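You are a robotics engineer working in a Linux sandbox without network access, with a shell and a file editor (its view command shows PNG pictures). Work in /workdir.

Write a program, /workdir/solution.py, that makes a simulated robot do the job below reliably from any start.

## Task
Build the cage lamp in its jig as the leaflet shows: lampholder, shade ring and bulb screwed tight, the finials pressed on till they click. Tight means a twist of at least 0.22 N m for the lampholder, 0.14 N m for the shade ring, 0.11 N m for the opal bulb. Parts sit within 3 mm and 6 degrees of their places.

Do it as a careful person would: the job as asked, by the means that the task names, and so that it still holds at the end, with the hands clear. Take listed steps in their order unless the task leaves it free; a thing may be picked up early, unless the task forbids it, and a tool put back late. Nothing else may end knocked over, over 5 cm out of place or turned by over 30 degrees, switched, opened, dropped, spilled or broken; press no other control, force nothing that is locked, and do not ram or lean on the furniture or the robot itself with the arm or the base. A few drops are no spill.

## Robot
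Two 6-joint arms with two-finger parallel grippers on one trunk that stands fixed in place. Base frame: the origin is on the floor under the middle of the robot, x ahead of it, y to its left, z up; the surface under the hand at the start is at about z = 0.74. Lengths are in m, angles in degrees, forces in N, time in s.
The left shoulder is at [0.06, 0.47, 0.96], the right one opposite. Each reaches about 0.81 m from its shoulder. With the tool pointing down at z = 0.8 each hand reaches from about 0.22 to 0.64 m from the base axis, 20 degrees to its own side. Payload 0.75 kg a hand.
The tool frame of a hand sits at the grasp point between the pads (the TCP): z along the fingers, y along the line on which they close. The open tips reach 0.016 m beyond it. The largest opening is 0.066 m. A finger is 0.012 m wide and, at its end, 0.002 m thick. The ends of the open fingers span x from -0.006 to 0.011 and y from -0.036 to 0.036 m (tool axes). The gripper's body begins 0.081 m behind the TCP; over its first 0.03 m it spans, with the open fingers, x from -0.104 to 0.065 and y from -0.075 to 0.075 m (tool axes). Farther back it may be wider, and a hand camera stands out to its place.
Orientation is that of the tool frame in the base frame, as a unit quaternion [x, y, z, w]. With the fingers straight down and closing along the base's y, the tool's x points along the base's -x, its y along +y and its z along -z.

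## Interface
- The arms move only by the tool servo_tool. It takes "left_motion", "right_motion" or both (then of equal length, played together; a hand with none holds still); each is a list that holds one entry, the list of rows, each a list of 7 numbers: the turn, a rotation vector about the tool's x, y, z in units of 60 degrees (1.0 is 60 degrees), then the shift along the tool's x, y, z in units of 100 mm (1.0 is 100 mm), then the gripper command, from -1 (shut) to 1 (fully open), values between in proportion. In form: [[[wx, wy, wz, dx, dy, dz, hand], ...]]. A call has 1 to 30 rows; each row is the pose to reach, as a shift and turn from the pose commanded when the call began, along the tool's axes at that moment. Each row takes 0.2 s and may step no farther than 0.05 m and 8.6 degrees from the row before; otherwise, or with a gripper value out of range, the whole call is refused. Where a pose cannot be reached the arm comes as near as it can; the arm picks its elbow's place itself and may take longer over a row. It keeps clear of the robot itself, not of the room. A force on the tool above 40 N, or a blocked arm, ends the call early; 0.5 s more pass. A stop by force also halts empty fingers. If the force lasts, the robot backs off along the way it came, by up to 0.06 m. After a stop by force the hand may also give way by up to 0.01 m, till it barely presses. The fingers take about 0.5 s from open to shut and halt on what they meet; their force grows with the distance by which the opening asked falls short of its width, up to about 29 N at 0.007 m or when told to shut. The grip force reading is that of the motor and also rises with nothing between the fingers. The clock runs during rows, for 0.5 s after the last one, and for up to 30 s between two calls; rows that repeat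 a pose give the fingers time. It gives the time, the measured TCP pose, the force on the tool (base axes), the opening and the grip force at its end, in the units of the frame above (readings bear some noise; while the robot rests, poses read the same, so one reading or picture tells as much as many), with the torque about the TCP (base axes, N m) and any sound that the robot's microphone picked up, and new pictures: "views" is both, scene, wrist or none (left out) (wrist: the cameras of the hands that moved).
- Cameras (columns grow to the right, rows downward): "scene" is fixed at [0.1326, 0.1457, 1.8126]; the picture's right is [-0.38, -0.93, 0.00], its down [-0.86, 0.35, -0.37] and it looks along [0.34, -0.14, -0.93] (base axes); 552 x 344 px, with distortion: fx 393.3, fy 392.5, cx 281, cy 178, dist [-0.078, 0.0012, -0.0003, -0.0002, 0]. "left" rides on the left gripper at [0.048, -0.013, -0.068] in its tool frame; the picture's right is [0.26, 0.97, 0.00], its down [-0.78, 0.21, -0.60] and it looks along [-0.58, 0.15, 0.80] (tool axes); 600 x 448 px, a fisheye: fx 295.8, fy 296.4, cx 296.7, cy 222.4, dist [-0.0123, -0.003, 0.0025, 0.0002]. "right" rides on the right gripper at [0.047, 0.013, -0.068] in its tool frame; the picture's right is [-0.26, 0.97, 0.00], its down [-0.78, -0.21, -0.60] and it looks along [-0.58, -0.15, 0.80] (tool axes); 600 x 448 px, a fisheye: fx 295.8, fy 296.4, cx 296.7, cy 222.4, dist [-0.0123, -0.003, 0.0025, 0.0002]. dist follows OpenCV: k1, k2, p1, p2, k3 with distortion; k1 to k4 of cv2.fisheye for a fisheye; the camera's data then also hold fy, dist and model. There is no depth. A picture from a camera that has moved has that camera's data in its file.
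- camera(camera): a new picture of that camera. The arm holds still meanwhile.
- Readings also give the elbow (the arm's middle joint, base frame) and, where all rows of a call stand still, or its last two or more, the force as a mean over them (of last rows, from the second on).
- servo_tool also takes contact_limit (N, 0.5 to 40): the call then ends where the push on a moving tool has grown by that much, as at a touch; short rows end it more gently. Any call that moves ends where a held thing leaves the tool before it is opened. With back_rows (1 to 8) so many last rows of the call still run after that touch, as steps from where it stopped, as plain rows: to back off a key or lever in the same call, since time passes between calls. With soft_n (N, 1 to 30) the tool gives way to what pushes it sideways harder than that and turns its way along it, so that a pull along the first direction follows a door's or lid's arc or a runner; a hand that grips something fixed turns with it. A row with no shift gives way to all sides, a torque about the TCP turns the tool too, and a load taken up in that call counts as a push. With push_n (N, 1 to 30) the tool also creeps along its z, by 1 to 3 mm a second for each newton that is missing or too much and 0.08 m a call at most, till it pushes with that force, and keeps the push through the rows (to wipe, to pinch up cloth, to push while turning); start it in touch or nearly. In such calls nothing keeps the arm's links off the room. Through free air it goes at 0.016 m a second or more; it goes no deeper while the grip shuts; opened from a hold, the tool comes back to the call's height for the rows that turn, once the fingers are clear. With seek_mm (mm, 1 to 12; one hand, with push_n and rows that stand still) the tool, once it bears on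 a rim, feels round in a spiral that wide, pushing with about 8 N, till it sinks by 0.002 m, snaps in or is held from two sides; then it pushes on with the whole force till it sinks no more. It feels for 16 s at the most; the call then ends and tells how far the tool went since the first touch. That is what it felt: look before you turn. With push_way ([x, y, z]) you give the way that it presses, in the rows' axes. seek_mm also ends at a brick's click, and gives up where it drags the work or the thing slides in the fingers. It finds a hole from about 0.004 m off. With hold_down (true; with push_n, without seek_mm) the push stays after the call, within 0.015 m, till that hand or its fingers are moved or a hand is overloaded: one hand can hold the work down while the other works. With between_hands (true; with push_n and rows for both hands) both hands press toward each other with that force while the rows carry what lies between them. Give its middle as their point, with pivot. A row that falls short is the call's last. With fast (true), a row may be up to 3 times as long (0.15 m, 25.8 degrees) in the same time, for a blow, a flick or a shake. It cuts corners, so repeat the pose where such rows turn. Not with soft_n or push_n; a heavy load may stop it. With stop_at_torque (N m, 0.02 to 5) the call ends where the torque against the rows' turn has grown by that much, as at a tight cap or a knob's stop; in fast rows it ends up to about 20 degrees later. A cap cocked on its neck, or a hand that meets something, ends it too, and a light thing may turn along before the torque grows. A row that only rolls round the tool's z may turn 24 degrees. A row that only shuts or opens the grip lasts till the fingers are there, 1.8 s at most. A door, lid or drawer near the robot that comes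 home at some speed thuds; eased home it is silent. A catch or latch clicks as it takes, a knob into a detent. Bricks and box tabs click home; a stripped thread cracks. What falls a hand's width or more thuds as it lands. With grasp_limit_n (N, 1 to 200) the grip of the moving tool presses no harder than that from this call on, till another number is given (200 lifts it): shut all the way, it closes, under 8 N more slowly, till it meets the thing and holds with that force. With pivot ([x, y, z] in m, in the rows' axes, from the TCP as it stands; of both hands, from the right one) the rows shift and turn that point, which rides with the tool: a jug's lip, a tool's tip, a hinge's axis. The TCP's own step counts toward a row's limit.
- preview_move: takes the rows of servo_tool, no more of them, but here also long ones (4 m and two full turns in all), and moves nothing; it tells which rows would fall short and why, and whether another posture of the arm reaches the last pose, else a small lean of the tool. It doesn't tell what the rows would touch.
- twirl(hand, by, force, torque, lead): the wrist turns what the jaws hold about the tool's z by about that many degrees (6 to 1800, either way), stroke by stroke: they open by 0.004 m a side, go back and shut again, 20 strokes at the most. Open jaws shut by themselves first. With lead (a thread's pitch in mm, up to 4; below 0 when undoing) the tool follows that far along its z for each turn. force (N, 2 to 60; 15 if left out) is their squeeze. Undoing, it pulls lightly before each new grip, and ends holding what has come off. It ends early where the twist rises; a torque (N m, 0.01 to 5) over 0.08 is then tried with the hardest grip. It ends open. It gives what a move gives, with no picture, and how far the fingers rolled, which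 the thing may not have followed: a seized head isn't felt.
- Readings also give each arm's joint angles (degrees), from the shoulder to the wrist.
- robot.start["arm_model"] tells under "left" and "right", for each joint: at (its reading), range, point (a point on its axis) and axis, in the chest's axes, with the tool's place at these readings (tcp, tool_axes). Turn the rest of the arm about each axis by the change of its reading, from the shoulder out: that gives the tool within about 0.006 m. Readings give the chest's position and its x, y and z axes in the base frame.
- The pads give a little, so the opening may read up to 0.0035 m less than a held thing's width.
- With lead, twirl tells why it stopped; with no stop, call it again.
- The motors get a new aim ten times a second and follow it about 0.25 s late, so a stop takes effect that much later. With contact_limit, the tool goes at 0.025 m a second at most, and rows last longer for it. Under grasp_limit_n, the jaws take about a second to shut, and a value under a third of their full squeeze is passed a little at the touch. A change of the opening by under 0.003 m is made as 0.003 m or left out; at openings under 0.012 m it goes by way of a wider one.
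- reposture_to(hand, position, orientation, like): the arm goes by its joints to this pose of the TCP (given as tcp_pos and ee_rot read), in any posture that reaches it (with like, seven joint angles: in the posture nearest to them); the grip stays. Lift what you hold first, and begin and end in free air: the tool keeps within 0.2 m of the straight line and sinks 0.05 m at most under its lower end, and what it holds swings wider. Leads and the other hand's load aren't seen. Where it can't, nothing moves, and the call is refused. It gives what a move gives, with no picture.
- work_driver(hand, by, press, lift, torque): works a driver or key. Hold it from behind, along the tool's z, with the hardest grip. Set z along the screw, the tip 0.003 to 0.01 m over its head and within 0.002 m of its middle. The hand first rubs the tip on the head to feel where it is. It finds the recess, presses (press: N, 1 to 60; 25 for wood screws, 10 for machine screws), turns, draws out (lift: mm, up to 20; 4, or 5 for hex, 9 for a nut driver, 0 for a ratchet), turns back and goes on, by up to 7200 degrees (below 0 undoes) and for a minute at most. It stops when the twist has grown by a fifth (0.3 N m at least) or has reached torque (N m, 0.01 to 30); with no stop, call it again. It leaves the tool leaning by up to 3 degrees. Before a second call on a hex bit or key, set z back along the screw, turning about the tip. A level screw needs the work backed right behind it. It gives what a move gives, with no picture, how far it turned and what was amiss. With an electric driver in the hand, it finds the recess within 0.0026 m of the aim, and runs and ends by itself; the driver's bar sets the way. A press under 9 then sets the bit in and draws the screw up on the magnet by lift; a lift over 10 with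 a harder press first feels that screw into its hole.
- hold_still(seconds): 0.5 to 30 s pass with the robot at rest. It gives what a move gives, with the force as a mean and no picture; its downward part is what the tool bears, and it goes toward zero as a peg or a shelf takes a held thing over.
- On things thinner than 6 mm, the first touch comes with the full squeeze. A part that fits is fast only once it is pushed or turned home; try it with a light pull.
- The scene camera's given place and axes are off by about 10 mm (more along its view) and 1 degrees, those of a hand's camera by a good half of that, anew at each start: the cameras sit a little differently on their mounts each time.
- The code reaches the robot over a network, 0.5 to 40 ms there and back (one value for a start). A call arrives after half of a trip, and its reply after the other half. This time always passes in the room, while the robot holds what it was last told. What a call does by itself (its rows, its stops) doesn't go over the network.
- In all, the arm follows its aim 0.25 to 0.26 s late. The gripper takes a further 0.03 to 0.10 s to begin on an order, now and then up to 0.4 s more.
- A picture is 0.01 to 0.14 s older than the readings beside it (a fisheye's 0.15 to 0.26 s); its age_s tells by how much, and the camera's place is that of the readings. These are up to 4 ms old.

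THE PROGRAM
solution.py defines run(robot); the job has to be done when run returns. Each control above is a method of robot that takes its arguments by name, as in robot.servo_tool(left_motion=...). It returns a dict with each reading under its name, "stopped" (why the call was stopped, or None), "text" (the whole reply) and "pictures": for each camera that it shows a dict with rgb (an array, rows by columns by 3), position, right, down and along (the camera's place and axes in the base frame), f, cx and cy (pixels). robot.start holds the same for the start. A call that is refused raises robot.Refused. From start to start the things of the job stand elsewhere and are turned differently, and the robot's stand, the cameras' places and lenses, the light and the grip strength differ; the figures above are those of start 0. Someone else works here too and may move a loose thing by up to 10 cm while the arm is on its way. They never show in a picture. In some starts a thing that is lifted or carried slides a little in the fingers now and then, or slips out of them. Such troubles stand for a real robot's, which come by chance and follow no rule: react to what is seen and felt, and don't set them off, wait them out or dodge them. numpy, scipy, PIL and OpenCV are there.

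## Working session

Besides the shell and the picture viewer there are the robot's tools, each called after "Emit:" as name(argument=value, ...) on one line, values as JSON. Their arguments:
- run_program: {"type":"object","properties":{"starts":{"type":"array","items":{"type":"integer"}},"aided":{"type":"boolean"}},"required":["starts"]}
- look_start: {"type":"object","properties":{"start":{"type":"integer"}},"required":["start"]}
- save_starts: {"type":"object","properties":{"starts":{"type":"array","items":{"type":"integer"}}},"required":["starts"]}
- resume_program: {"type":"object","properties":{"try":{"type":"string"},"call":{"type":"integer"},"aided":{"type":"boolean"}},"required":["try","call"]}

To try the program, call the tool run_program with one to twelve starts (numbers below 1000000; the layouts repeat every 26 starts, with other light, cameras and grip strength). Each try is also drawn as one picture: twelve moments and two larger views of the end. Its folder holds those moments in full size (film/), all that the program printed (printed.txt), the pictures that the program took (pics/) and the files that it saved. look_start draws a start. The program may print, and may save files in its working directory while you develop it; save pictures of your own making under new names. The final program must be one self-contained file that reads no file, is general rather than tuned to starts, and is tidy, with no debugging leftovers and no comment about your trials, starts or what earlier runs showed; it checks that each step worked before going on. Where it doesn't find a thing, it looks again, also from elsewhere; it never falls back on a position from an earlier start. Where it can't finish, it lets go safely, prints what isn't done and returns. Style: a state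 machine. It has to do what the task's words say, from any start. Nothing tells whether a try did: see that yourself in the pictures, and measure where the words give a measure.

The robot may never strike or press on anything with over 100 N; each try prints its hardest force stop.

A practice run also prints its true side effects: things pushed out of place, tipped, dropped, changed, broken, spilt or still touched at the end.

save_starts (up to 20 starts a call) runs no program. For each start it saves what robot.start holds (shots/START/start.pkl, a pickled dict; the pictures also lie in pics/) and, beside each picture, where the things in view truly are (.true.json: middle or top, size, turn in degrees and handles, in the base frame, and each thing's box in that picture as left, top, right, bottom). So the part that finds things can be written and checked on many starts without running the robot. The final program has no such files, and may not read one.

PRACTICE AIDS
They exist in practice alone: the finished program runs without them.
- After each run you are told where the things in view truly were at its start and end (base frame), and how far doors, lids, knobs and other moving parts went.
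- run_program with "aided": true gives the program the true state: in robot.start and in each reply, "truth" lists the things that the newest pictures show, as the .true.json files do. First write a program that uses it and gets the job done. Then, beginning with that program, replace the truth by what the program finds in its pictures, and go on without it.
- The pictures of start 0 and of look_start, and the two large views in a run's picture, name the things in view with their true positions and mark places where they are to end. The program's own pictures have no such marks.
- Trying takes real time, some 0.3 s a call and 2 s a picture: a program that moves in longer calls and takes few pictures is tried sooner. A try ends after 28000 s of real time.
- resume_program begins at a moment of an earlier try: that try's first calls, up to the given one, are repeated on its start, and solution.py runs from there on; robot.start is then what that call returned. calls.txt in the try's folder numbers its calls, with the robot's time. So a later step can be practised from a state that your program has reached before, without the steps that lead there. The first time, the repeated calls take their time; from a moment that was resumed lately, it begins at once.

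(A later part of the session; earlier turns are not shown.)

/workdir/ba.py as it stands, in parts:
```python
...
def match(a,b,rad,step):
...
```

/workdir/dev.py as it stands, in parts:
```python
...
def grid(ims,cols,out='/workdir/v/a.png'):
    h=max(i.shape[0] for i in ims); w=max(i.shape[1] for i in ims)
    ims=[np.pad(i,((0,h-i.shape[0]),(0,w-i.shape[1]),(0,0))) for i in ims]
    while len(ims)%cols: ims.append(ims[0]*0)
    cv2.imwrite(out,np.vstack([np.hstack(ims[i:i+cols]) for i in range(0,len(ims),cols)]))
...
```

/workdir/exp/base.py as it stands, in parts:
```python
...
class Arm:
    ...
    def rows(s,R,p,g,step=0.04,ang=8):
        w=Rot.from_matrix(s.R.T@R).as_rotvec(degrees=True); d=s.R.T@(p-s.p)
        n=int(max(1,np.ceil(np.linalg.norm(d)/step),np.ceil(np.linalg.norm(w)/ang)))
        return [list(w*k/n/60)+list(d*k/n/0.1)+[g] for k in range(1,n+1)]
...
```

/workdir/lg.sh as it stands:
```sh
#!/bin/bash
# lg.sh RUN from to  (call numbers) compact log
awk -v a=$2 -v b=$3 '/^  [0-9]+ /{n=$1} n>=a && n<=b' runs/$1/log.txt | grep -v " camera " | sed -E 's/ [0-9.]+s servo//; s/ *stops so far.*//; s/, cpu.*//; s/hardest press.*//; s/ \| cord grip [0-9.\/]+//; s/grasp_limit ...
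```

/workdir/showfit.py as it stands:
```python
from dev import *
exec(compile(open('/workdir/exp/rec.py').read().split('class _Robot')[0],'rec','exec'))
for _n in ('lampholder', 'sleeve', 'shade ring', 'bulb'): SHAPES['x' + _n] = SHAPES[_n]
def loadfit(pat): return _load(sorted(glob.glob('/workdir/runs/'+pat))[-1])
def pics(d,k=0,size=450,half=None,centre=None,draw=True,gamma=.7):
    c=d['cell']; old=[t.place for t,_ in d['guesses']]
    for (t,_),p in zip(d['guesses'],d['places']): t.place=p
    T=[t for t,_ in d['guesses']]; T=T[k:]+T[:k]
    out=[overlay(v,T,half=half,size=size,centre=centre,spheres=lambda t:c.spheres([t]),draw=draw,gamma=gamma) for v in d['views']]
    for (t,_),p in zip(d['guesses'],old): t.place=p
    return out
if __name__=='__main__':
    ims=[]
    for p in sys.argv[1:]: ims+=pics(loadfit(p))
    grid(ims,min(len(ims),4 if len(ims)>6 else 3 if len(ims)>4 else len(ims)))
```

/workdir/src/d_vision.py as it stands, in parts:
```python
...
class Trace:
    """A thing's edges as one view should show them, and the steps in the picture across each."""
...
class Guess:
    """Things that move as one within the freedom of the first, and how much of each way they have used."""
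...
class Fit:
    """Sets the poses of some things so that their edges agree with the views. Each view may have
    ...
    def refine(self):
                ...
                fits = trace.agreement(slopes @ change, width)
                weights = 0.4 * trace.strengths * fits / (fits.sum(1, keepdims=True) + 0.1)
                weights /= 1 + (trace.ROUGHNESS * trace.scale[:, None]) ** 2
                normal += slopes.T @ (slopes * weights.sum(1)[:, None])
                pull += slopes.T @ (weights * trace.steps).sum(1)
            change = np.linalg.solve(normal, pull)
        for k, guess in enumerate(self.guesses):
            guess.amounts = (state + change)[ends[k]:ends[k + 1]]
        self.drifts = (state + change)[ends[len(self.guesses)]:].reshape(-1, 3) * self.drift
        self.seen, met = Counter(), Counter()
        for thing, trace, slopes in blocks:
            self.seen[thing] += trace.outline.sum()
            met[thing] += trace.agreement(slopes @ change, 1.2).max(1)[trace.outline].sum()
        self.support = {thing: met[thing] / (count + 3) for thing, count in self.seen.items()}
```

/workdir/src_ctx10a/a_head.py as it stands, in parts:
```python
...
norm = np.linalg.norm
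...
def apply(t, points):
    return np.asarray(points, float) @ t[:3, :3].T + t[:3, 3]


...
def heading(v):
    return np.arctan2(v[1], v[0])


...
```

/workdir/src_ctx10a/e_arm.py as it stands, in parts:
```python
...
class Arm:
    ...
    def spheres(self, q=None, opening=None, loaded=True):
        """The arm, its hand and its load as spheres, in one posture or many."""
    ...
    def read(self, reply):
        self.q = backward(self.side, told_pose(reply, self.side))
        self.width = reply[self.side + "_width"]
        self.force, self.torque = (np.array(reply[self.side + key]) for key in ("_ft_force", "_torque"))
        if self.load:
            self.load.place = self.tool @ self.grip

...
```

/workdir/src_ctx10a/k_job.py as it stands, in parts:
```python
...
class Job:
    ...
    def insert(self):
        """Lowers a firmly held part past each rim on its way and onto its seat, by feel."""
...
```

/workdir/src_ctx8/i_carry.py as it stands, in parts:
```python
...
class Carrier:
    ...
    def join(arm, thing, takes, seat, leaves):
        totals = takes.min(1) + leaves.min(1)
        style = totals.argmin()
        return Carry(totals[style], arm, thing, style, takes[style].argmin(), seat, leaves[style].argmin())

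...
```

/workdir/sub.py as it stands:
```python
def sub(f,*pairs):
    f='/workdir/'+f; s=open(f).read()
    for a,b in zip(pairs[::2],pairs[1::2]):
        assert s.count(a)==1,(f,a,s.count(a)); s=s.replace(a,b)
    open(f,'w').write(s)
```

View /workdir/v/a.png

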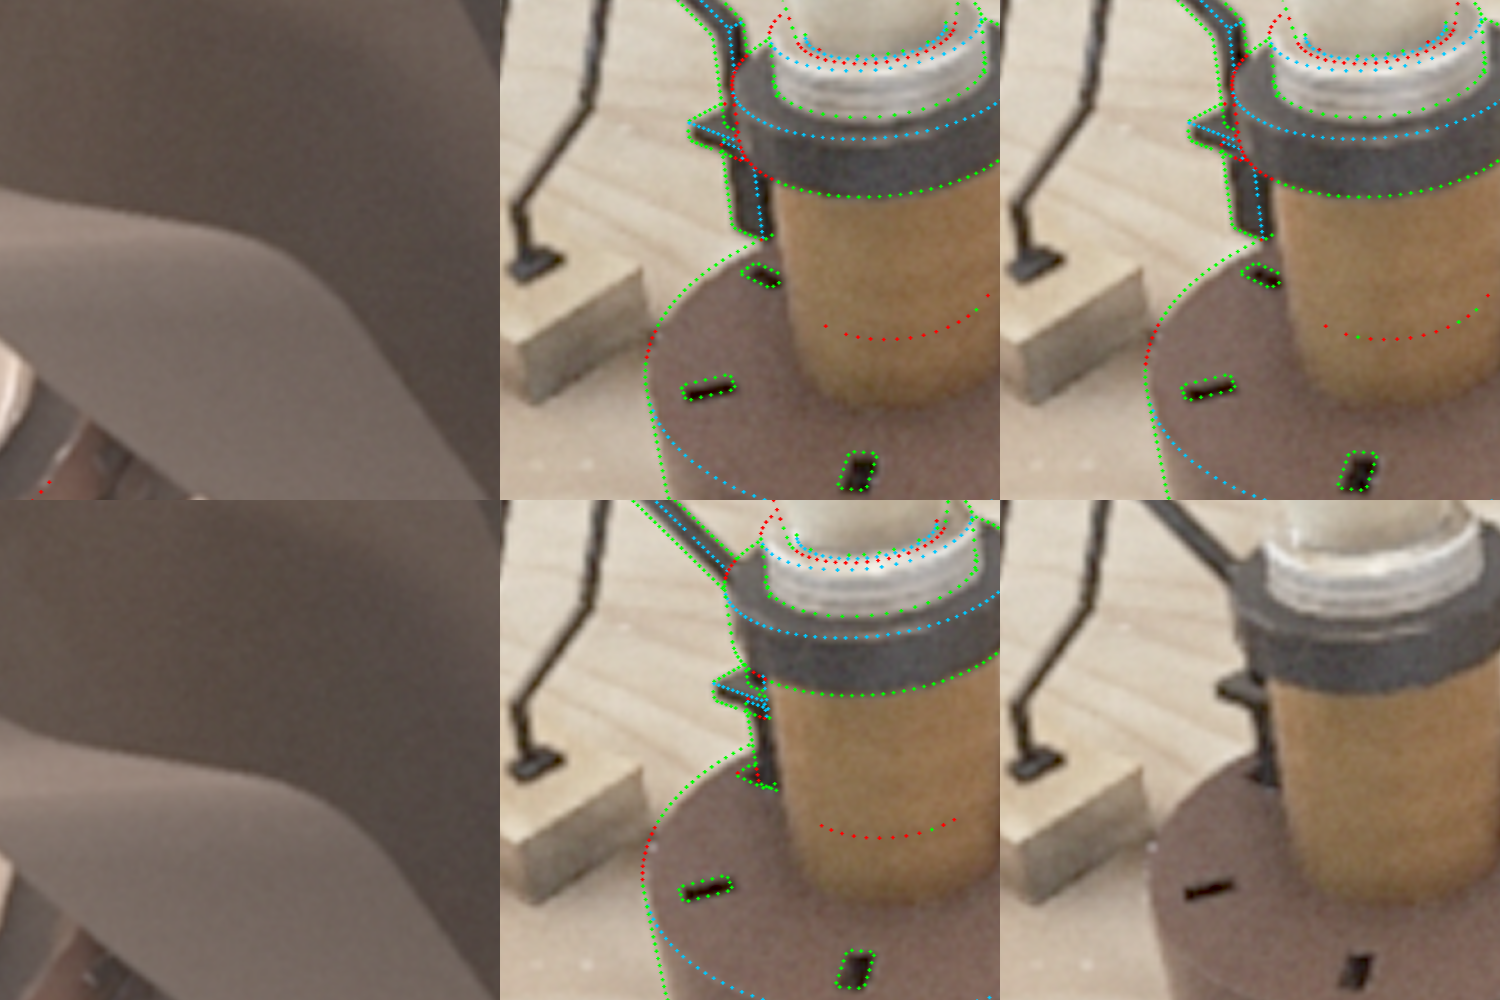

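```bash
cd /workdir; export OMP_NUM_THREADS=1; cat > exp/goes.py <<'E'
import re,sys,glob
for run in sys.argv[1:]:
    out=[];n=0;plan=''
    for l in open(run+'/log.txt'):
        if l.startswith('  PLAN'): plan=''.join(s[0]+x for s,x in re.findall(r'(left|right) cost [\d.]+ lean \d+>(\d+)',l)[-1:])
        m=re.match(r'([A-Z_]+) ([a-z ]*) \(call (\d+)',l)
        if m and m.group(1)=='PROBE': n+=1; what=m.group(2); at=m.group(3) if n==1 else at
        if m and m.group(1)=='CHOOSE' and n: out.append('%s:%d(%s@%s)'%(what[0],n,plan,at)); n=0
    print(run[5:],' '.join(out))
E
python exp/goes.py runs/017_* runs/018_*; cat src/b_views.py | sed -n 1,95p
```

```text
017_start0 r:2(l53@110) r:1(r47@167) r:1(l40@188) r:1(r11@217) r:1(r39@253) r:1(r35@282) h:1(r11@303) f:1(r28@339) f:1(r39@373)
017_start14 r:2(l53@158) r:1(r47@213) r:1(l40@238) r:1(r23@269) r:1(l40@293) r:1(r40@321) h:1(r23@343) f:1(r35@379)
017_start15 r:1(r39@122) r:1(r54@162) r:3(r50@195) r:1(r23@269) r:1(r22@298) r:1(r12@328)
017_start17 r:1(l53@101) r:1(l39@121) r:1(l40@146) r:1(l40@167) r:1(l43@190) r:3(r23@220) h:1(r35@288)
018_start35 r:2(r39@341) r:2(r40@373) r:4(l61@406) r:2(r23@456) r:2(r24@492) r:10(r0@529) h:1(r11@607) f:1(r24@629) f:1(r29@648) f:1(r39@671) f:5(r39@690) f:1(r28@779) f:1(r38@810)
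018_start40 r:1(l53@382) r:1(r47@417) r:1(l40@440) r:4(r29@470) r:1(l44@511) r:4(r36@542) h:3(r24@586) f:2(l43@621) f:1(r35@669) f:1(r23@705) f:3(l30@725) f:1(l30@760) f:1(l31@777) f:1(l36@795)
018_start46 r:2(r35@363) r:2(r47@397) r:2(l40@425) r:1(r0@467) r:3(l11@493) r:2(r12@537) h:7(r0@568) f:1(r29@622) f:1(r40@641) f:1(l39@659) f:1(l30@682) f:3(l30@702) f:2(r39@741)
018_start47 r:7(l50@693) r:2(r55@760) r:21(l58@787) r:2(r29@949) r:1(r41@985) r:2(r36@1016) h:6(r35@1042) f:1(l25@1106) f:1(r30@1128) f:1(r41@1149)
# ------------------------------------------------------------- calibration

class Linkage:
    """One arm as it truly is. Its errors: joint offsets, tilt and shift of its foot, and
    turn and shift of its camera."""

    SPREAD = np.r_[rad([1, 1, 1, 3, 3, 3, 0.5, 0.5]), [0.003] * 3, rad([0.7] * 3), [0.008] * 3]

    def __init__(self, side):
        self.side = side
        self.errors = np.zeros(len(self.SPREAD))
        self.mount = None

    def foot(self, errors=None):
        e = self.errors if errors is None else errors
        return shifted(turned(np.eye(4), np.r_[e[6:8], 0], shoulder(self.side)), e[8:11])

    def tool(self, q, errors=None):
        """The true pose of the tool at the joint readings q."""
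        e = self.errors if errors is None else errors
        return self.foot(e) @ forward(self.side, q + e[:6])

    def joints(self, t):
        """The joint readings at which the tool truly has the poses t."""
        return backward(self.side, inverse(self.foot()) @ t) - self.errors[:6]

    def lens(self, errors=None):
        e = self.errors if errors is None else errors
        return pose(self.mount[:3, 3] + e[14:], turn(e[11:14]) @ self.mount[:3, :3])

    def camera(self, q, errors=None):
        return self.tool(q, errors) @ self.lens(errors)


def told_pose(reply, side):
    return pose(reply[side + "_tcp_pos"], Rotation.from_quat(reply[side + "_ee_rot"]).as_matrix())


def told_camera(picture):
    axes = np.array([picture["right"], picture["down"], picture["along"]]).T
    return pose(picture["position"], Rotation.from_matrix(axes).as_matrix())


class View:
    """A picture of a hand's fisheye camera, with the place that it was taken from and the
    parts of the robot that stand in it."""

    def __init__(self, arm, picture):
        self.linkage, self.picture, self.width = arm.linkage, picture, arm.width
        self.other = arm.other.spheres(loaded=False)
        self.rgb = np.asarray(picture["rgb"], np.float32)
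        self.focal = np.array([picture["f"], picture["fy"]])
        self.middle = np.array([picture["cx"], picture["cy"]])
        self.nudge = np.zeros(6)
        self.locate()

    def locate(self):
        link = self.linkage
        self.q = backward(link.side, told_camera(self.picture) @ inverse(link.mount))
        t = link.camera(self.q)
        self.camera = pose(t[:3, 3] + self.nudge[:3], turn(self.nudge[3:]) @ t[:3, :3])
        self.eye = self.camera[:3, 3]
        self.tool = self.camera @ inverse(link.lens())
        self.robot = np.vstack([placed(self.tool, fingers(self.width)), self.other])

    def project(self, points):
        c = (points - self.eye) @ self.camera[:3, :3]
        r = np.hypot(c[..., 0], c[..., 1]) + 1e-12
        angle = np.arctan2(r, c[..., 2])
        bent = angle * np.polyval(np.r_[self.picture["dist"][3::-1], 1], np.minimum(angle, 1.3) ** 2)
        return c[..., :2] * (bent / r)[..., None] * self.focal + self.middle

    def inside(self, pixels, border=3):
        size = np.array(self.rgb.shape[1::-1])
        return (((pixels > border) & (pixels < size - 1 - border)).all(-1)
                & (norm((pixels - self.middle) / self.focal, axis=-1) < 1.03))

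    @cached_property
    def free(self):
        """An image that is 1 where the robot is not in the way."""
        free = np.ones(self.rgb.shape[:2], np.uint8)
        rays, radii = self.robot[:, :3] - self.eye, self.robot[:, 3]
        far = norm(rays, axis=1)
        ahead = (rays @ self.camera[:3, 2] > 0.2 * far) & (far > radii)
        for pixel, size in zip(self.project(self.robot[ahead, :3]), np.arcsin(radii[ahead] / far[ahead])):
            cv2.circle(free, np.int32(pixel), int(1.1 * size * self.focal[0] + 6), 0, -1)
        return free

    def shows(self, pixels):
        return self.inside(pixels) & (sample(self.free, pixels) > 0)

    @cached_property
    def tint(self):
        """The picture as lightness, redness and yellowness against the table's colour."""
        pixels = self.project(np.stack(np.meshgrid(np.arange(0.28, 0.72, 0.01), np.arange(-0.55, 0.4, 0.01), TABLE), -1))
```

```bash
cd /workdir; export OMP_NUM_THREADS=1; python - <<'E'
from sub import sub
sub('src/d_vision.py','''        self.drifts = (state + change)[ends[len(self.guesses)]:].reshape(-1, 3) * self.drift
''','''        self.drifts = (state + change)[ends[len(self.guesses)]:].reshape(-1, 3) * self.drift
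        self.spread = np.linalg.inv(normal)[:ends[len(self.guesses)], :ends[len(self.guesses)]]
''','''        self.support = {thing: met[thing] / (count + 3) for thing, count in self.seen.items()}''',
'''        self.support = {thing: met[thing] / (count + 3) for thing, count in self.seen.items()}

    def doubt(self, point):
        """The level shift by which a point of the first thing is least sure against the last guess."""
        signs = [1] + [0] * (len(self.guesses) - 2) + [-1]
        shifts = np.vstack([sign * (guess.ways[:3].T + np.cross(guess.ways[3:].T, point - guess.pivot))
                            for sign, guess in zip(signs, self.guesses)])[:, :2]
        sizes, ways = np.linalg.eigh(shifts.T @ self.spread @ shifts)
        return np.r_[np.sqrt(sizes[-1]) * ways[:, -1], 0]''')
E
cat > exp/t_doubt.py <<'E'
import sys,re; sys.path.insert(0,'/workdir')
from showfit import *
for run in sys.argv[1:]:
    L=open('/workdir/runs/'+run+'/log.txt').read().splitlines(); rows=[]; st=''
    for l in L:
        m=re.match(r'([A-Z_]+) ([a-z ]*) \(call (\d+)',l)
        if m:
            st=m.group(1)
            if st=='PROBE' and rows: rows[-1][1]+=1
            if st=='RELEASE' and rows and m.group(2)=='rib': rows[-1][2]=True
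        if l.startswith('  FIT') and st=='ALIGN' and '_rib' in l: rows.append([l.split()[1],0,False])
    for name,n,ok in rows:
        d=loadfit(run+'/fit/'+name+'*'); c=d['cell']; G=[Guess(g.things,g.ways) for g in d['groups']]
        fit=Fit(G,d['views'],lambda t:c.spheres([t]),0.0016,[c.jig]+G[-1].things); rib=G[0].things[0]; tip=apply(rib.place,[0,0,-.0214])
        own=sum(Trace(d['views'][0],t,t.place,c.spheres([t]),3).outline.sum() for t in [c.jig]+G[-1].things)
        print(run[-2:],name,'goes',n,'ok' if ok else 'FAIL','doubt',(fit.doubt(tip)*1e3).round(2)[:2],'own landmarks',own,'views',[(round(np.degrees(heading(tip-v.eye))),round(norm(tip-v.eye)*1e3)) for v in d['views']],'drift',(fit.drifts[0]*1e3).round(1),flush=True)
E
python exp/t_doubt.py 018_start47 018_start46 > /tmp/a.txt & python exp/t_doubt.py 018_start35 018_start40; wait; cat /tmp/a.txt
```

```text
35 0342_29_rib goes 2 ok doubt [-0.39  0.79] own landmarks 0 views [(20, 210), (-62, 218)] drift [-2.8 -1.5 -0.2]
35 0374_36_rib goes 2 ok doubt [0.09 0.43] own landmarks 177 views [(91, 137), (-72, 256)] drift [ 0.4 -1.2  0.5]
35 0407_42_rib goes 4 ok doubt [0.32 0.37] own landmarks 96 views [(-64, 158), (52, 238)] drift [-1.5 -0.2  2.6]
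35 0457_51_rib goes 2 ok doubt [-0.35  0.05] own landmarks 259 views [(87, 204), (-25, 266)] drift [-0.7 -0.7 -0. ]
35 0493_58_rib goes 2 ok doubt [0.19 0.48] own landmarks 227 views [(-33, 204), (-98, 264)] drift [ 0.1 -1.  -0.8]
35 0530_65_rib goes 4 FAIL doubt [-0.36  0.52] own landmarks 160 views [(25, 235), (-57, 233)] drift [ 0.1 -0.1  0. ]
35 0552_69_rib goes 4 FAIL doubt [-0.37  0.59] own landmarks 140 views [(29, 236), (-57, 231), (-57, 231)] drift [ 0.2 -0.2  0.7]
35 0580_74_rib goes 13 ok doubt [-0.48  0.61] own landmarks 123 views [(30, 238), (-57, 231), (-34, 194)] drift [ 1.   0.2 -0. ]
40 0383_28_rib goes 1 ok doubt [-0.32  0.41] own landmarks 156 views [(-83, 186), (-13, 258)] drift [-0.6  2.   1.3]
40 0418_34_rib goes 1 ok doubt [-0.45 -0.26] own landmarks 146 views [(87, 151), (9, 216)] drift [-1.3 -2.2  1.5]
40 0441_39_rib goes 1 ok doubt [-0.4   0.03] own landmarks 273 views [(-25, 145), (45, 221)] drift [-1.7  1.   0.2]
40 0471_45_rib goes 4 ok doubt [-0.31 -0.09] own landmarks 236 views [(83, 180), (1, 214)] drift [0.7 0.7 0.5]
40 0512_53_rib goes 1 ok doubt [0.14 0.69] own landmarks 153 views [(-23, 197), (84, 273)] drift [-0.9 -1.7  2.4]
40 0543_59_rib goes 17 ok doubt [-0.24  0.35] own landmarks 287 views [(24, 200), (-52, 255)] drift [-0.7  0.5 -0.3]
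47 0694_27_rib goes 4 FAIL doubt [0.37 1.76] own landmarks 143 views [(-133, 217), (79, 197)] drift [-0.1  1.9  0.5]
47 0721_31_rib goes 3 ok doubt [0.26 1.32] own landmarks 137 views [(-129, 222), (79, 195), (79, 195)] drift [-1.6  0.9  0.8]
47 0761_39_rib goes 2 ok doubt [0.28 0.41] own landmarks 140 views [(77, 133), (3, 213)] drift [-0.5 -0.9 -1.3]
47 0788_45_rib goes 4 FAIL doubt [-0.73 -0.71] own landmarks 89 views [(-50, 217), (48, 293)] drift [-0.5 -1.3  1. ]
47 0815_49_rib goes 4 FAIL doubt [0.71 0.77] own landmarks 74 views [(-46, 217), (47, 292), (47, 292)] drift [-0.5 -0.6  1.3]
47 0839_53_rib goes 4 FAIL doubt [0.71 0.76] own landmarks 71 views [(-45, 217), (47, 292), (47, 292)] drift [-0.7 -0.8  1.4]
47 0865_57_rib goes 4 FAIL doubt [0.72 0.8 ] own landmarks 75 views [(-43, 217), (47, 293), (47, 293)] drift [-0.6 -0.4  1.5]
47 0892_62_rib goes 4 FAIL doubt [0.76 0.83] own landmarks 61 views [(-42, 216), (47, 292), (47, 292)] drift [ 0.2 -0.7  1.2]
47 0918_66_rib goes 1 ok doubt [-0.8  -0.58] own landmarks 65 views [(-40, 216), (47, 293), (32, 287)] drift [-0.5 -0.6  0.3]
47 0950_72_rib goes 2 ok doubt [-0.32 -0.02] own landmarks 220 views [(84, 187), (-7, 199)] drift [-0.4 -2.1 -0. ]
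47 0986_79_rib goes 1 ok doubt [0.25 0.3 ] own landmarks 270 views [(21, 147), (-74, 276)] drift [-1.3 -1.  -0.3]
47 1017_85_rib goes 11 ok doubt [-0.27  0.27] own landmarks 249 views [(27, 206), (-41, 276)] drift [-1.1 -0.5 -0.1]
46 0364_34_rib goes 2 ok doubt [-0.3   0.96] own landmarks 0 views [(8, 220), (-73, 272)] drift [-1.9 -0.1 -0.3]
46 0398_41_rib goes 2 ok doubt [-1.1 -0.3] own landmarks 109 views [(90, 154), (7, 231)] drift [ 0.1 -2.2  1.7]
46 0426_47_rib goes 2 ok doubt [-0.36 -0.  ] own landmarks 256 views [(-24, 144), (44, 224)] drift [-1.8  1.6  0.6]
46 0468_54_rib goes 1 ok doubt [-1.38  0.4 ] own landmarks 95 views [(83, 238), (-17, 167)] drift [-0.2 -0.6 -0.6]
46 0494_59_rib goes 3 ok doubt [0.23 0.33] own landmarks 245 views [(-58, 232), (64, 198)] drift [ 0.9  0.7 -0.8]
46 0538_67_rib goes 18 ok doubt [-0.35  0.34] own landmarks 165 views [(24, 235), (-37, 265)] drift [ 0.   0.5 -0.9]
```

```bash
cd /workdir; ./lg.sh 018_start35 526 606 175 | sed -E 's/ \| jig.*//; s/ \(call.*//; s/ T\[.*\]//' | grep -v "^PROBE\|^BACK_OFF\|^RECOVER"
```

```text
  526 l9   w22.0 F[-4 4 -4]  
BRING rib
  527 r25  seat[1.1 -1.7 30.9][-0.1 0.2 -0.1] w3.8 F[-1 0 -3]  
ALIGN rib
  529 l26   w65.8 F[-3 4 -2]  
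  FIT 0530_65_rib 2 rib 0.79/239 d[-1.7 -1.2 -1.7][-0.6 0.9 -0.3]
  531 r6  seat[0.6 0.6 26.5][0.0 0.0 -0.4] w3.8 F[1 0 -2]  
  532 r8  seat[2.9 2.0 21.6][0.5 -0.7 -0.3] w3.8 F[1 -1 3]  
  533 r6  seat[-0.1 0.4 28.2][-0.1 0.1 0.1] w3.8 F[1 1 -1]  
  FIT 0535_66_rib 2 rib 0.80/264 d[2.4 -3.9 -0.1][-1.0 -0.6 -2.4]
  536 r23  seat[3.3 3.7 21.3][-2.9 0.6 -0.2] w3.8 F[11 8 6]  
  537 r22  seat[2.8 2.1 20.9][0.5 -0.7 -0.1] w3.8 F[4 4 6]  
  538 r7  seat[-0.4 0.3 28.1][0.1 0.0 -0.1] w3.8 F[-4 -3 -4]  
  FIT 0540_67_rib 2 rib 0.80/255 d[1.8 -3.2 0.0][-0.8 -0.5 -1.5]
  541 r4  seat[0.3 0.7 28.6][-0.0 -0.1 -0.0] w3.8 F[3 3 0]  
  542 r8  seat[2.7 0.9 20.4][0.2 -0.4 -0.2] w3.8 F[6 4 7]  
  543 r6  seat[0.5 -0.3 28.2][-0.1 0.0 -0.2] w3.8 F[-3 -2 -4]  
  FIT 0545_68_rib 2 rib 0.79/273 d[-2.0 2.8 0.3][0.9 0.5 1.4]
  546 r23  seat[5.1 0.8 20.7][0.5 2.9 0.1] w3.8 F[12 9 4]  
  547 r22  seat[3.4 1.3 20.5][0.3 -0.6 -0.1] w3.8 F[5 3 6]  
  548 r6  seat[-0.2 -0.9 28.8][-0.1 0.2 -0.0] w3.8 F[-4 -4 -4]  
  SETBACK the rib did not go in
BRING rib
  549 r4  seat[0.8 0.3 33.0][0.1 -0.0 -0.1] w3.8 F[2 2 -1]  
ALIGN rib
  FIT 0552_69_rib 3 rib 0.81/384 d[1.0 0.7 0.5][0.3 -0.4 0.1]
  553 r4  seat[1.2 -0.1 29.4][-0.0 -0.2 0.2] w3.8 F[-4 -3 -3]  
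  554 r4  seat[0.7 -1.0 28.5][-0.1 -0.0 0.2] w3.8 F[2 0 -1]  
  555 r4  seat[0.8 -0.5 28.7][-0.0 -0.2 0.1] w3.8 F[1 1 -0]  
  556 r8  seat[2.5 1.5 20.4][0.3 -0.4 0.2] w3.8 F[3 3 6]  
  557 r6  seat[0.5 0.3 27.8][0.0 -0.0 0.2] w3.8 F[1 1 -1]  
  FIT 0559_70_rib 2 rib 0.77/248 d[1.3 0.9 0.8][0.3 -0.7 0.0]
  560 r24  seat[4.8 1.6 21.0][0.5 3.2 0.1] w3.8 F[10 6 3]  
  561 r23  seat[2.3 1.5 20.3][0.3 -0.4 -0.2] w3.8 F[4 2 5]  
  562 r6  seat[-1.0 -0.6 27.8][-0.1 0.2 -0.1] w3.8 F[-3 -2 -4]  
  FIT 0564_71_rib 2 rib 0.81/240 d[1.5 1.0 0.7][0.6 -0.5 -0.2]
  565 r7  seat[1.7 1.7 20.7][0.5 -0.4 -0.3] w3.8 F[-7 -4 -2]  
  566 r6  seat[-0.7 1.0 29.2][0.2 0.2 -0.3] w3.8 F[-1 0 -2]  
  FIT 0568_72_rib 2 rib 0.80/228 d[-0.2 1.7 0.3][0.4 -0.2 0.8]
  569 r24  seat[2.0 2.6 15.9][-3.3 0.8 -0.5] w3.8 F[13 10 3]  
  570 r23  seat[1.8 0.3 14.4][0.1 -0.1 -0.4] w3.8 F[1 1 -1]  
LOWER rib
  571 r6  seat[2.0 0.2 5.6][0.2 -0.3 -0.5] w3.8 F[-3 -2 -3]  
  572 r5  seat[1.6 0.3 0.2][0.1 -0.2 -0.3] w3.8 F[-3 -2 1]  
  FIT 0574_73_rib 2 rib 0.78/224 d[1.4 -5.1 -1.0][-1.4 -0.3 -2.1]
  575 r10  seat[1.0 -1.5 27.9][-0.2 0.2 -0.2] w3.8 F[3 2 -1]  
  SETBACK the rib did not go in
REPLAN rib
BRING rib
  576 r4  seat[0.2 0.5 31.6][-0.0 0.1 -0.2] w3.8 F[7 4 2]  
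ALIGN rib
  579 l13   w65.8 F[0 -2 -2]  
  FIT 0580_74_rib 3 rib 0.80/369 d[-3.1 5.3 1.7][1.3 0.8 2.8]
  581 r5  seat[1.1 -0.7 28.1][-0.2 -0.2 0.0] w3.8 F[-2 -1 -3]  
  582 r4  seat[1.1 -0.7 28.2][-0.2 -0.2 0.0] w3.8 F[-2 -2 -3]  
  583 r4  seat[1.2 -0.6 28.4][-0.2 -0.2 0.0] w3.8 F[-1 -2 -2]  
  584 r4  seat[1.1 -0.7 28.6][-0.2 -0.2 -0.0] w3.8 F[-4 -3 -4]  
  585 r8  seat[2.9 1.3 20.9][0.3 -0.7 0.0] w3.8 F[8 6 8]  
  586 r6  seat[-0.5 -0.8 27.9][-0.1 0.1 0.1] w3.8 F[-4 -2 -4]  
  FIT 0588_75_rib 2 rib 0.78/222 d[3.4 1.0 0.3][0.7 -1.4 -0.4]
  589 r25  seat[1.8 1.4 15.4][-3.6 0.9 -0.7] w3.8 F[3 2 5]  
  590 r25  seat[1.4 0.4 14.4][0.1 0.1 -0.3] w3.8 F[10 6 3]  
LOWER rib
  591 r7  seat[1.3 0.4 6.1][0.2 -0.1 -0.5] w3.8 F[2 1 -1]  
  592 r6  seat[2.0 0.8 0.0][0.3 -0.2 -0.6] w3.8 F[5 3 3]  
  FIT 0594_76_rib 2 rib 0.78/204 d[-1.4 -0.8 -0.1][-0.3 0.2 0.0]
RELEASE rib
  595 r1   hold[-0.6 -0.5 0.6][1.2 1.1 2.4] w22.0 F[-3 -2 -1]  
  596 r8  hold[-1.8 0.6 -48.9][1.2 1.1 2.5] w22.0 F[-3 -2 -3]  
VERIFY rib
  FIT 0598_77_rib 2 rib 0.76/361 d[-0.0 -0.1 -0.3][0.6 -0.9 -0.5]
  FIT 0598_78_rib 2 rib 0.38/335 d[-0.5 -0.3 -0.9][1.0 -2.0 -0.5]
CHOOSE rib
  PLAN hoop right cost 0.2 lean 12>11
FETCH hoop
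  599 r22  hold[-0.9 0.8 -50.9][-0.4 -0.0 -0.2] w26.9 F[-0 -1 -2]  
  FIT 0600_79_hoop 1 hoop 0.69/149 d[-0.1 -0.2 0.2][0.1 0.3 0.0] drift [-0.0 -0.1 0.2]
GRASP hoop
  601 r10  hold[-1.0 0.7 -0.2][-0.0 -0.0 0.2] w26.9 F[-3 -0 -2]  
  602 r1   hold[-1.3 1.0 -0.3][-0.2 -0.2 0.4] w9.8 F[4 2 -0]  
  603 r8  seat[-50.6 -344.6 -207.1][0.5 0.2 -118.4] w9.8 F[2 0 -4]  
BRING hoop
  604 r19  seat[50.6 -134.7 57.3][16.2 -2.1 -49.3] w9.8 F[-11 -5 -6]  
  605 r19  seat[-0.4 -0.0 23.9][-0.3 0.3 -0.3] w9.8 F[-3 -4 -4]  
ALIGN hoop
```

```bash
cd /workdir; export OMP_NUM_THREADS=1; python - <<'E'
from showfit import *
ims=[]
for p in ('018_start35/fit/0580*',):
    d=loadfit(p); c=d['cell']; rib=d['guesses'][0][0]
    centre=apply(rib.place,[0,0.0,-.022])
    ims+=pics(d,half=45,centre=centre,size=500,gamma=.55)
ims+=pics(d,half=45,centre=centre,size=500,draw=False,gamma=.55)
grid(ims,3)
E
```

```text
(no output)
```

View /workdir/v/a.png

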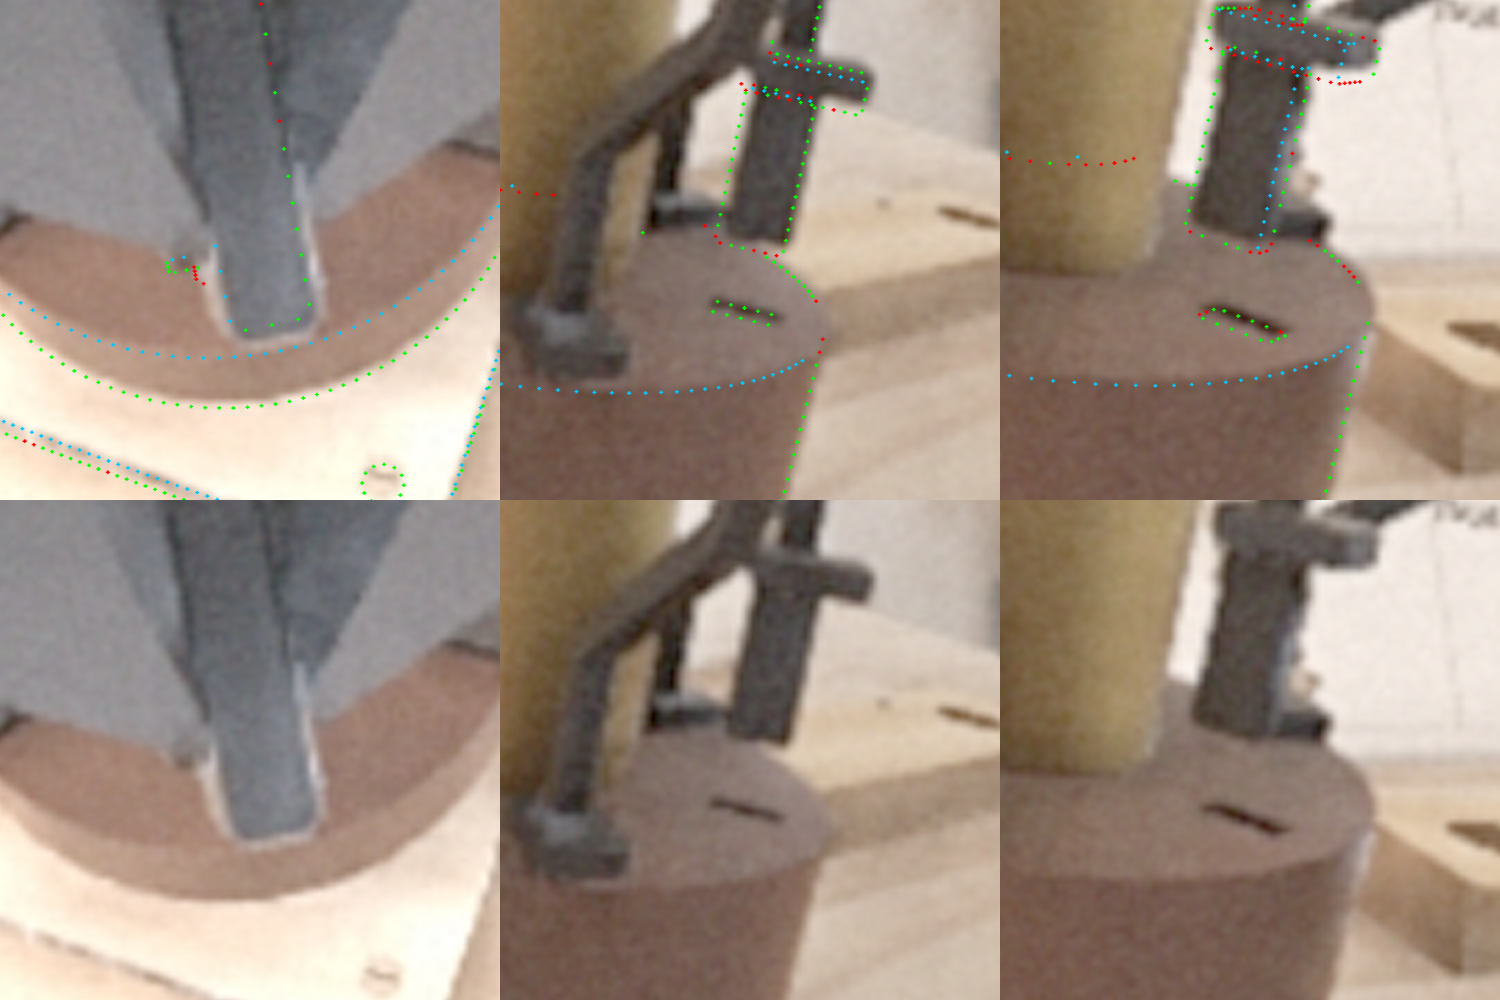

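```bash
cd /workdir; f(){ ./lg.sh $1 $2 $3 330 | sed -E 's/ \| jig.*//; s/ \(call.*//; s/ T\[.*\]//; s/ \| rib [0-9.]+\/[0-9]+ d\[([^]]*)\]\[[^]]*\]/ (\1)/g' | grep -v "^PROBE\|^BACK_OFF\|^RECOVER"; }; f 018_start46 562 618; echo; f 018_start47 1036 1098
```

```text
  562 r4  hold[-1.6 -0.4 -0.9][0.1 -0.1 -0.1] w27.0 F[0 1 -2]  
  563 r1   hold[-1.6 -0.5 -1.0][0.1 -0.2 -0.6] w9.6 F[0 0 -0]  
  564 r9  seat[-102.8 -319.9 -209.0][-6.6 -0.3 60.1] w9.6 F[-4 -1 -4]  
BRING hoop
  565 r18  seat[11.8 -174.0 78.3][-9.8 -13.7 18.4] w9.5 F[2 1 -6]  
  566 r18  seat[-1.0 0.9 23.8][-0.2 0.2 0.3] w9.4 F[-4 -4 -4]  
ALIGN hoop
  568 l25   w65.9 F[2 -2 0]  
  FIT 0569_73_hoop 2 hoop 0.59/215 d[5.8 -1.1 -4.6][-2.5 1.3 -1.7] (-0.0 -0.1 -0.5) (-0.3 0.0 -0.1) (-0.1 0.3 0.1) (0.3 -0.2 -1.0) (-0.1 -0.1 -0.3) | rib 0.73/231 d[0.1 0.2 -0.1
  570 r8  seat[-0.5 1.3 15.3][-0.5 0.5 0.1] w9.4 F[9 10 1]  
  571 r4  seat[-0.4 -0.9 17.5][-0.4 0.3 0.1] w9.4 F[8 7 2]  
  572 r4  seat[-0.3 -0.6 21.7][0.1 -0.0 -0.0] w9.4 F[7 7 2]  
  573 r8  seat[1.3 0.5 15.8][0.5 -0.5 0.1] w9.4 F[-3 -4 2]  
  574 r6  seat[-0.5 -1.3 20.4][-0.0 -0.0 0.3] w9.4 F[-6 -5 -7]  
  FIT 0576_74_hoop 2 hoop 0.57/215 d[-0.2 0.1 0.5][0.5 -0.2 0.9] (-0.3 -0.6 -0.3) (-0.8 0.0 -0.2) (-0.6 0.4 -0.7) (0.4 0.9 -0.0) (0.9 -0.1 0.4) | rib 0.67/247 d[0.3 -0.3 0.0][0.
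  577 r14  seat[0.5 -0.7 16.3][0.8 -0.9 0.1] w9.4 F[-2 -2 2]  
  FIT 0579_75_hoop 2 hoop 0.61/214 d[0.3 0.5 0.9][0.6 -0.0 -0.5] (-0.8 -1.1 -0.2) (-1.0 0.1 -1.4) (-0.8 0.6 -1.0) (0.6 1.1 -0.5) (1.1 -0.2 0.2) | rib 0.70/247 d[0.5 -0.6 0.9][-
  580 r5  seat[-0.9 -0.6 19.3][-0.2 0.3 0.0] w9.4 F[-6 -6 -8]  
  581 r9  seat[-0.2 0.5 7.8][0.2 -0.1 0.1] w9.4 F[9 9 6]  
LOWER hoop
  582 r6  seat[-0.1 1.0 9.0][1.0 -0.6 0.3] w9.4 F[-2 -2 4]  
  FIT 0584_76_hoop 2 hoop 0.60/223 d[0.2 -1.0 6.1][-1.4 -10.3 -0.5] (-0.6 -1.0 -0.5) (-0.8 0.0 -1.3) (-0.9 0.7 -0.2) (0.7 1.3 0.0) (1.3 0.1 0.1) | rib 0.57/240 d[0.3 -0.5 -0
  FIT 0586_77_hoop 2 hoop 0.62/220 d[-0.2 -0.5 -0.6][0.1 0.1 -0.6] (0.0 -0.1 -0.2) (-0.2 0.0 0.5) (-0.1 0.1 0.2) (-0.2 -0.0 0.0) (0.0 0.1 -0.6) | rib 0.61/232 d[-0.0 -0.3 -1.2][-
  587 r19  seat[-0.7 -1.4 19.5][0.2 -2.4 -0.2] w9.2 F[-10 -8 -6]  
  588 r18  seat[-1.1 -0.6 16.1][0.7 -0.8 0.1] w9.2 F[-8 -7 -3]  
  SETBACK the hoop did not go in
BRING hoop
  589 r5  seat[-0.1 -0.6 26.2][0.1 -0.2 -0.2] w9.2 F[-7 -7 -6]  
ALIGN hoop
  592 l15   w65.9 F[2 -4 1]  
  FIT 0593_78_hoop 3 hoop 0.59/392 d[0.8 -0.2 -5.6][-4.2 2.5 -1.2] (0.3 0.2 0.9) (-0.0 0.3 1.6) (0.4 0.6 1.3) (-0.5 -0.3 0.2) (-0.6 0.6 -0.2) | rib 0.65/369 d[-0.1 -0.1 -0.1][1.7 1.5
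  594 r9  seat[1.5 0.7 17.1][-0.2 -0.0 -0.1] w9.1 F[3 2 -2]  
  595 r4  seat[1.4 -0.2 17.1][-0.2 -0.0 -0.2] w9.1 F[-1 -1 -4]  
  596 r4  seat[1.1 -0.7 17.8][-0.4 0.0 -0.2] w9.1 F[11 9 2]  
  597 r4  seat[1.6 -0.7 17.9][-0.3 -0.2 -0.2] w9.1 F[12 10 2]  
  598 r8  seat[0.5 -0.7 16.2][0.7 -0.7 -0.1] w9.1 F[-4 -4 -2]  
  FIT 0600_79_hoop 2 hoop 0.61/195 d[-0.3 0.6 0.2][-0.1 0.3 -0.4] (-0.0 -0.1 -0.0) (-0.6 0.1 0.1) (0.0 0.5 -0.6) (0.1 0.3 0.2) (0.1 0.0 0.3) | rib 0.70/194 d[-0.0 -0.2 0.1][0.7
  601 r13  seat[-0.7 -0.7 17.4][0.8 -0.8 -0.0] w9.1 F[-2 -1 1]  
  FIT 0603_80_hoop 2 hoop 0.70/197 d[0.7 -1.4 -1.4][0.1 0.2 -3.8] (-0.0 -0.1 -0.0) (-0.4 0.0 -0.2) (-0.2 0.7 0.1) (0.2 0.6 0.3) (0.3 0.0 0.2) | rib 0.70/189 d[-0.0 -0.4 0.3]
  604 r7  seat[-0.5 -1.0 24.0][0.2 -0.1 -0.0] w9.1 F[1 0 -2]  
  605 r4  seat[-0.5 -0.2 23.1][0.3 -0.2 0.2] w9.1 F[5 3 0]  
  606 r8  seat[0.8 -0.6 10.1][0.2 -0.1 -0.3] w9.1 F[-0 -1 -3]  
LOWER hoop
  607 r6  seat[0.5 0.8 0.3][0.1 -0.1 -0.1] w9.1 F[5 4 -1]  
  FIT 0609_81_hoop 2 hoop 0.71/204 d[-0.1 0.1 -0.5][-0.1 0.3 -0.1] (0.1 0.1 0.1) (0.4 0.4 0.5) (0.0 0.0 -0.1) (-0.3 -0.0 -0.6) (-0.6 0.1 -0.7) | rib 0.82/142 d[-0.1 0.7 -1.0][-0.6 0.
RELEASE hoop
  610 r1   hold[-6.2 -1.6 -1.3][-2.9 8.6 -8.1] w27.1 F[5 4 1]  
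  611 r9  hold[-15.1 -4.7 -53.1][-3.2 8.4 -7.9] w27.1 F[6 5 3]  
VERIFY hoop
  FIT 0613_82_hoop 2 hoop 0.74/256 d[-0.8 -0.5 -1.0][0.2 0.0 -0.4]
  FIT 0613_83_hoop 2 hoop 0.46/244 d[-1.2 0.3 -8.6][2.3 2.5 -1.4]
CHOOSE hoop
  PLAN finial right cost 0.7 lean 30>29
FETCH finial
  614 l24   w65.9 F[1 -1 1]  
  615 r26  hold[-2.5 0.8 -53.9][-0.1 -0.1 0.1] w33.1 F[-3 -7 -1]  
  FIT 0616_84_finial 1 finial 0.83/61 d[-0.1 0.5 0.0][0.0 0.0 0.0] drift [-0.0 0.1 0.5]
GRASP finial
  617 r13  hold[-0.5 0.7 -0.9][-0.3 0.1 0.0] w33.1 F[-3 -7 -1]  
  618 r1   hold[-1.8 1.0 -1.1][-0.4 -0.2 -0.0] w13.9 F[0 1 0]  

  1036 r10  hold[-0.5 0.4 0.8][-0.1 -0.1 0.1] w27.1 F[2 0 -2]
  1037 r1   hold[-0.5 0.4 0.7][-0.1 -0.1 -0.0] w11.9 F[1 -0 -0]
  1038 r7  seat[-35.3 -357.6 -205.6][-0.6 0.1 58.3] w8.6 F[-2 0 -4]
BRING hoop
  1039 r17  seat[-11.0 -119.8 176.2][21.3 2.0 15.5] w8.6 F[2 1 -6]
  1040 r16  seat[2.1 -2.0 23.0][-0.3 0.3 -0.4] w8.6 F[-3 -2 -5]
ALIGN hoop
  1042 l14   w66.0 F[-8 4 -3]
  FIT 1043_91_hoop 2 hoop 0.73/210 d[-0.1 2.2 -5.8][1.7 3.1 0.0] (-0.3 -0.4 -0.9) (-0.4 -0.0 -0.5) (0.3 -0.1 -0.0) (0.1 0.1 -1.4) (-0.3 0.4 0.3) | rib 0.81/240 d[0.4 -0.1 -0.0][
  1044 r7  seat[1.1 -2.4 15.4][-0.5 0.5 -0.6] w8.6 F[5 5 -1]
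  1045 r4  seat[0.2 -2.4 16.5][-0.5 0.4 -0.3] w8.6 F[1 1 -3]
  1046 r4  seat[1.8 -1.8 19.7][-0.3 0.0 -0.6] w8.6 F[9 7 1]
  1047 r4  seat[0.7 -1.0 21.4][-0.1 0.1 -0.5] w8.6 F[9 7 2]
  1048 r9  seat[0.0 -0.6 10.8][0.1 -0.0 -0.1] w8.6 F[-5 -4 -3]
LOWER hoop
  1049 r6  seat[-0.2 -1.1 4.1][-0.0 0.0 -0.1] w8.6 F[-8 -6 -5]
  1050 r5  seat[0.8 0.0 3.0][0.2 -0.5 0.2] w8.6 F[7 6 4]
  FIT 1052_92_hoop 2 hoop 0.71/193 d[-0.1 0.1 4.9][5.1 -2.9 -0.1] (-0.3 -0.5 -0.3) (0.1 0.0 -0.2) (0.5 -0.1 0.5) (0.3 0.2 0.3) (-0.8 0.4 0.2) | rib 0.81/175 d[-0.1 0.5 -0.1][-0.3 0
  1053 r30  seat[-0.0 -1.0 20.4][-0.3 0.4 -0.4] w8.5 F[6 5 -0]
  FIT 1055_93_hoop 2 hoop 0.69/197 d[-0.5 -0.3 -6.9][1.2 5.0 -0.3] (-0.6 -0.9 -0.5) (0.3 0.0 0.4) (0.5 -0.2 0.6) (0.6 0.6 -0.2) (-1.0 0.1 -0.5) | rib 0.80/202 d[-0.3 1.0 -0.5][-0.4 
  1056 r16  seat[0.7 -2.0 15.4][-0.0 0.8 -0.5] w8.6 F[15 13 2]
  1057 r16  seat[-2.1 0.9 13.6][0.7 -0.1 -0.2] w8.8 F[12 12 8]
  1058 r9  seat[0.0 -1.8 22.4][-0.0 0.2 -0.5] w8.8 F[7 5 1]
  FIT 1060_94_hoop 2 hoop 0.70/212 d[-0.3 -0.7 -2.1][-1.0 1.2 -0.2] (-0.0 -0.3 -0.1) (0.2 0.0 0.5) (0.2 -0.2 -0.3) (0.4 0.4 -0.1) (-0.4 0.2 -0.1) | rib 0.78/224 d[-0.3 0.3 -0.2]
  1061 r6  seat[0.7 -0.2 16.4][-0.3 0.6 -0.5] w8.8 F[6 4 -2]
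  1062 r4  seat[0.4 -1.2 20.4][-0.0 0.2 -0.5] w8.8 F[7 5 0]
  1063 r4  seat[0.6 -1.0 23.7][-0.0 -0.0 -0.3] w8.8 F[-9 -8 -7]
  1064 r4  seat[0.2 -1.3 19.8][-0.2 0.1 -0.4] w8.8 F[4 4 -0]
  1065 r10  seat[-0.4 -1.0 10.9][0.2 0.0 -0.3] w8.7 F[-6 -6 -5]
  1066 r8  seat[0.3 -1.0 20.2][-0.2 0.3 -0.3] w8.7 F[-8 -6 -6]
  FIT 1068_95_hoop 2 hoop 0.71/209 d[0.3 0.6 1.8][1.1 -1.0 0.2] (-0.4 -0.9 -0.1) (0.6 0.1 0.5) (0.4 -0.3 1.0) (0.6 0.6 0.1) (-1.0 0.0 -0.4) | rib 0.81/226 d[-0.3 0.9 -0.1][-0.2 0.1 
  1069 r16  seat[-0.8 1.2 10.7][0.5 0.0 0.1] w8.6 F[-5 -4 -4]
  1070 r8  seat[0.9 -0.7 21.3][-0.3 0.2 -0.2] w8.5 F[-1 -0 -4]
  SETBACK the hoop did not go in
BRING hoop
  1071 l21   w66.0 F[2 -0 3]
  1072 r4  seat[-1.1 0.5 27.7][0.0 0.2 0.0] w8.7 F[-9 -7 -8]
ALIGN hoop
  1074 l17   w66.0 F[3 -1 0]
  FIT 1076_96_hoop 3 hoop 0.73/392 d[-0.6 0.4 -0.7][3.3 1.7 0.2] (-1.0 -0.7 0.9) (1.0 0.3 1.6) (0.4 -0.8 -0.7) (0.7 0.7 -1.1) (-0.9 0.4 0.2) | rib 0.82/428 d[-0.1 1.3 0.8][-0.3 0.1
  1077 r6  seat[-0.3 -1.1 16.8][-0.4 0.6 -0.3] w8.7 F[10 10 3]
  1078 r4  seat[0.9 0.3 23.2][0.3 0.1 -0.5] w8.7 F[-0 -1 -2]
  1079 r13  seat[0.8 -0.8 13.4][0.1 -0.2 -0.3] w8.7 F[-11 -10 -7]
  1080 r8  seat[-0.1 -1.5 22.8][-0.1 0.2 -0.5] w8.7 F[-6 -6 -6]
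  FIT 1082_97_hoop 2 hoop 0.70/220 d[1.0 0.6 -0.8][0.0 0.3 0.2] (-0.7 -1.1 -0.4) (1.0 0.3 -0.0) (0.4 -0.4 0.0) (0.6 0.6 0.4) (-1.4 0.4 -0.0) | rib 0.81/249 d[-0.2 1.2 -0.4][-0.1 0
  1083 r21  seat[0.5 -0.6 6.7][-0.0 0.1 -0.2] w8.6 F[12 12 2]
LOWER hoop
  1084 r8  seat[-0.3 -0.6 -0.6][0.1 0.1 -0.1] w8.6 F[-7 -5 -4]
  FIT 1086_98_hoop 2 hoop 0.67/203 d[0.0 0.5 1.9][-0.5 -1.7 -0.0] (-0.7 -0.9 -0.1) (0.9 0.2 1.3) (0.3 -0.5 0.6) (0.4 0.5 -2.3) (-1.5 0.2 -0.1) | rib 0.79/198 d[-0.1 1.2 -0.2][-0.3 -
  1087 r6  seat[0.2 0.8 -0.4][0.1 -0.1 -0.1] w8.7 F[12 12 5]
  FIT 1089_99_hoop 2 hoop 0.65/208 d[-0.5 -0.5 1.1][0.1 -0.5 -0.0] (-0.4 -1.0 -0.1) (0.8 0.2 0.4) (0.5 -0.4 0.5) (0.4 0.5 -1.1) (-1.1 0.3 -0.2) | rib 0.81/194 d[-0.3 1.2 -0.0][-0.2
RELEASE hoop
  1090 r1   hold[0.8 -1.2 -2.8][-2.8 -11.9 -2.1] w26.6 F[2 3 1]
  1091 r7  hold[8.5 -2.6 -51.5][-3.1 -12.0 -2.0] w26.6 F[6 5 0]
VERIFY hoop
  FIT 1093_100_hoop 2 hoop 0.69/281 d[-0.6 0.9 0.3][0.1 -0.1 -0.3]
  FIT 1093_101_hoop 2 hoop 0.26/266 d[0.8 0.0 -0.3][2.0 -0.8 -1.3]
CHOOSE hoop
  PLAN finial left cost 1.0 lean 24>25
FETCH finial
  1094 l24  hold[-1.6 0.6 -49.9][0.2 -0.2 0.2] w33.0 F[-4 4 -1]
  FIT 1095_102_finial 1 finial 0.79/61 d[-0.6 0.8 0.0][0.0 0.0 0.0] drift [-0.2 0.2 0.3]
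GRASP finial
  1096 l11  hold[-3.1 0.5 0.9][0.1 -0.3 0.0] w33.0 F[1 -2 -3]
  1097 l4  hold[-0.6 2.4 1.4][-0.2 -0.1 -0.2] w33.0 F[-2 3 -2]
  1098 l4  hold[-3.6 -3.7 -0.5][0.6 -0.4 -0.2] w33.0 F[3 -2 -0]
```

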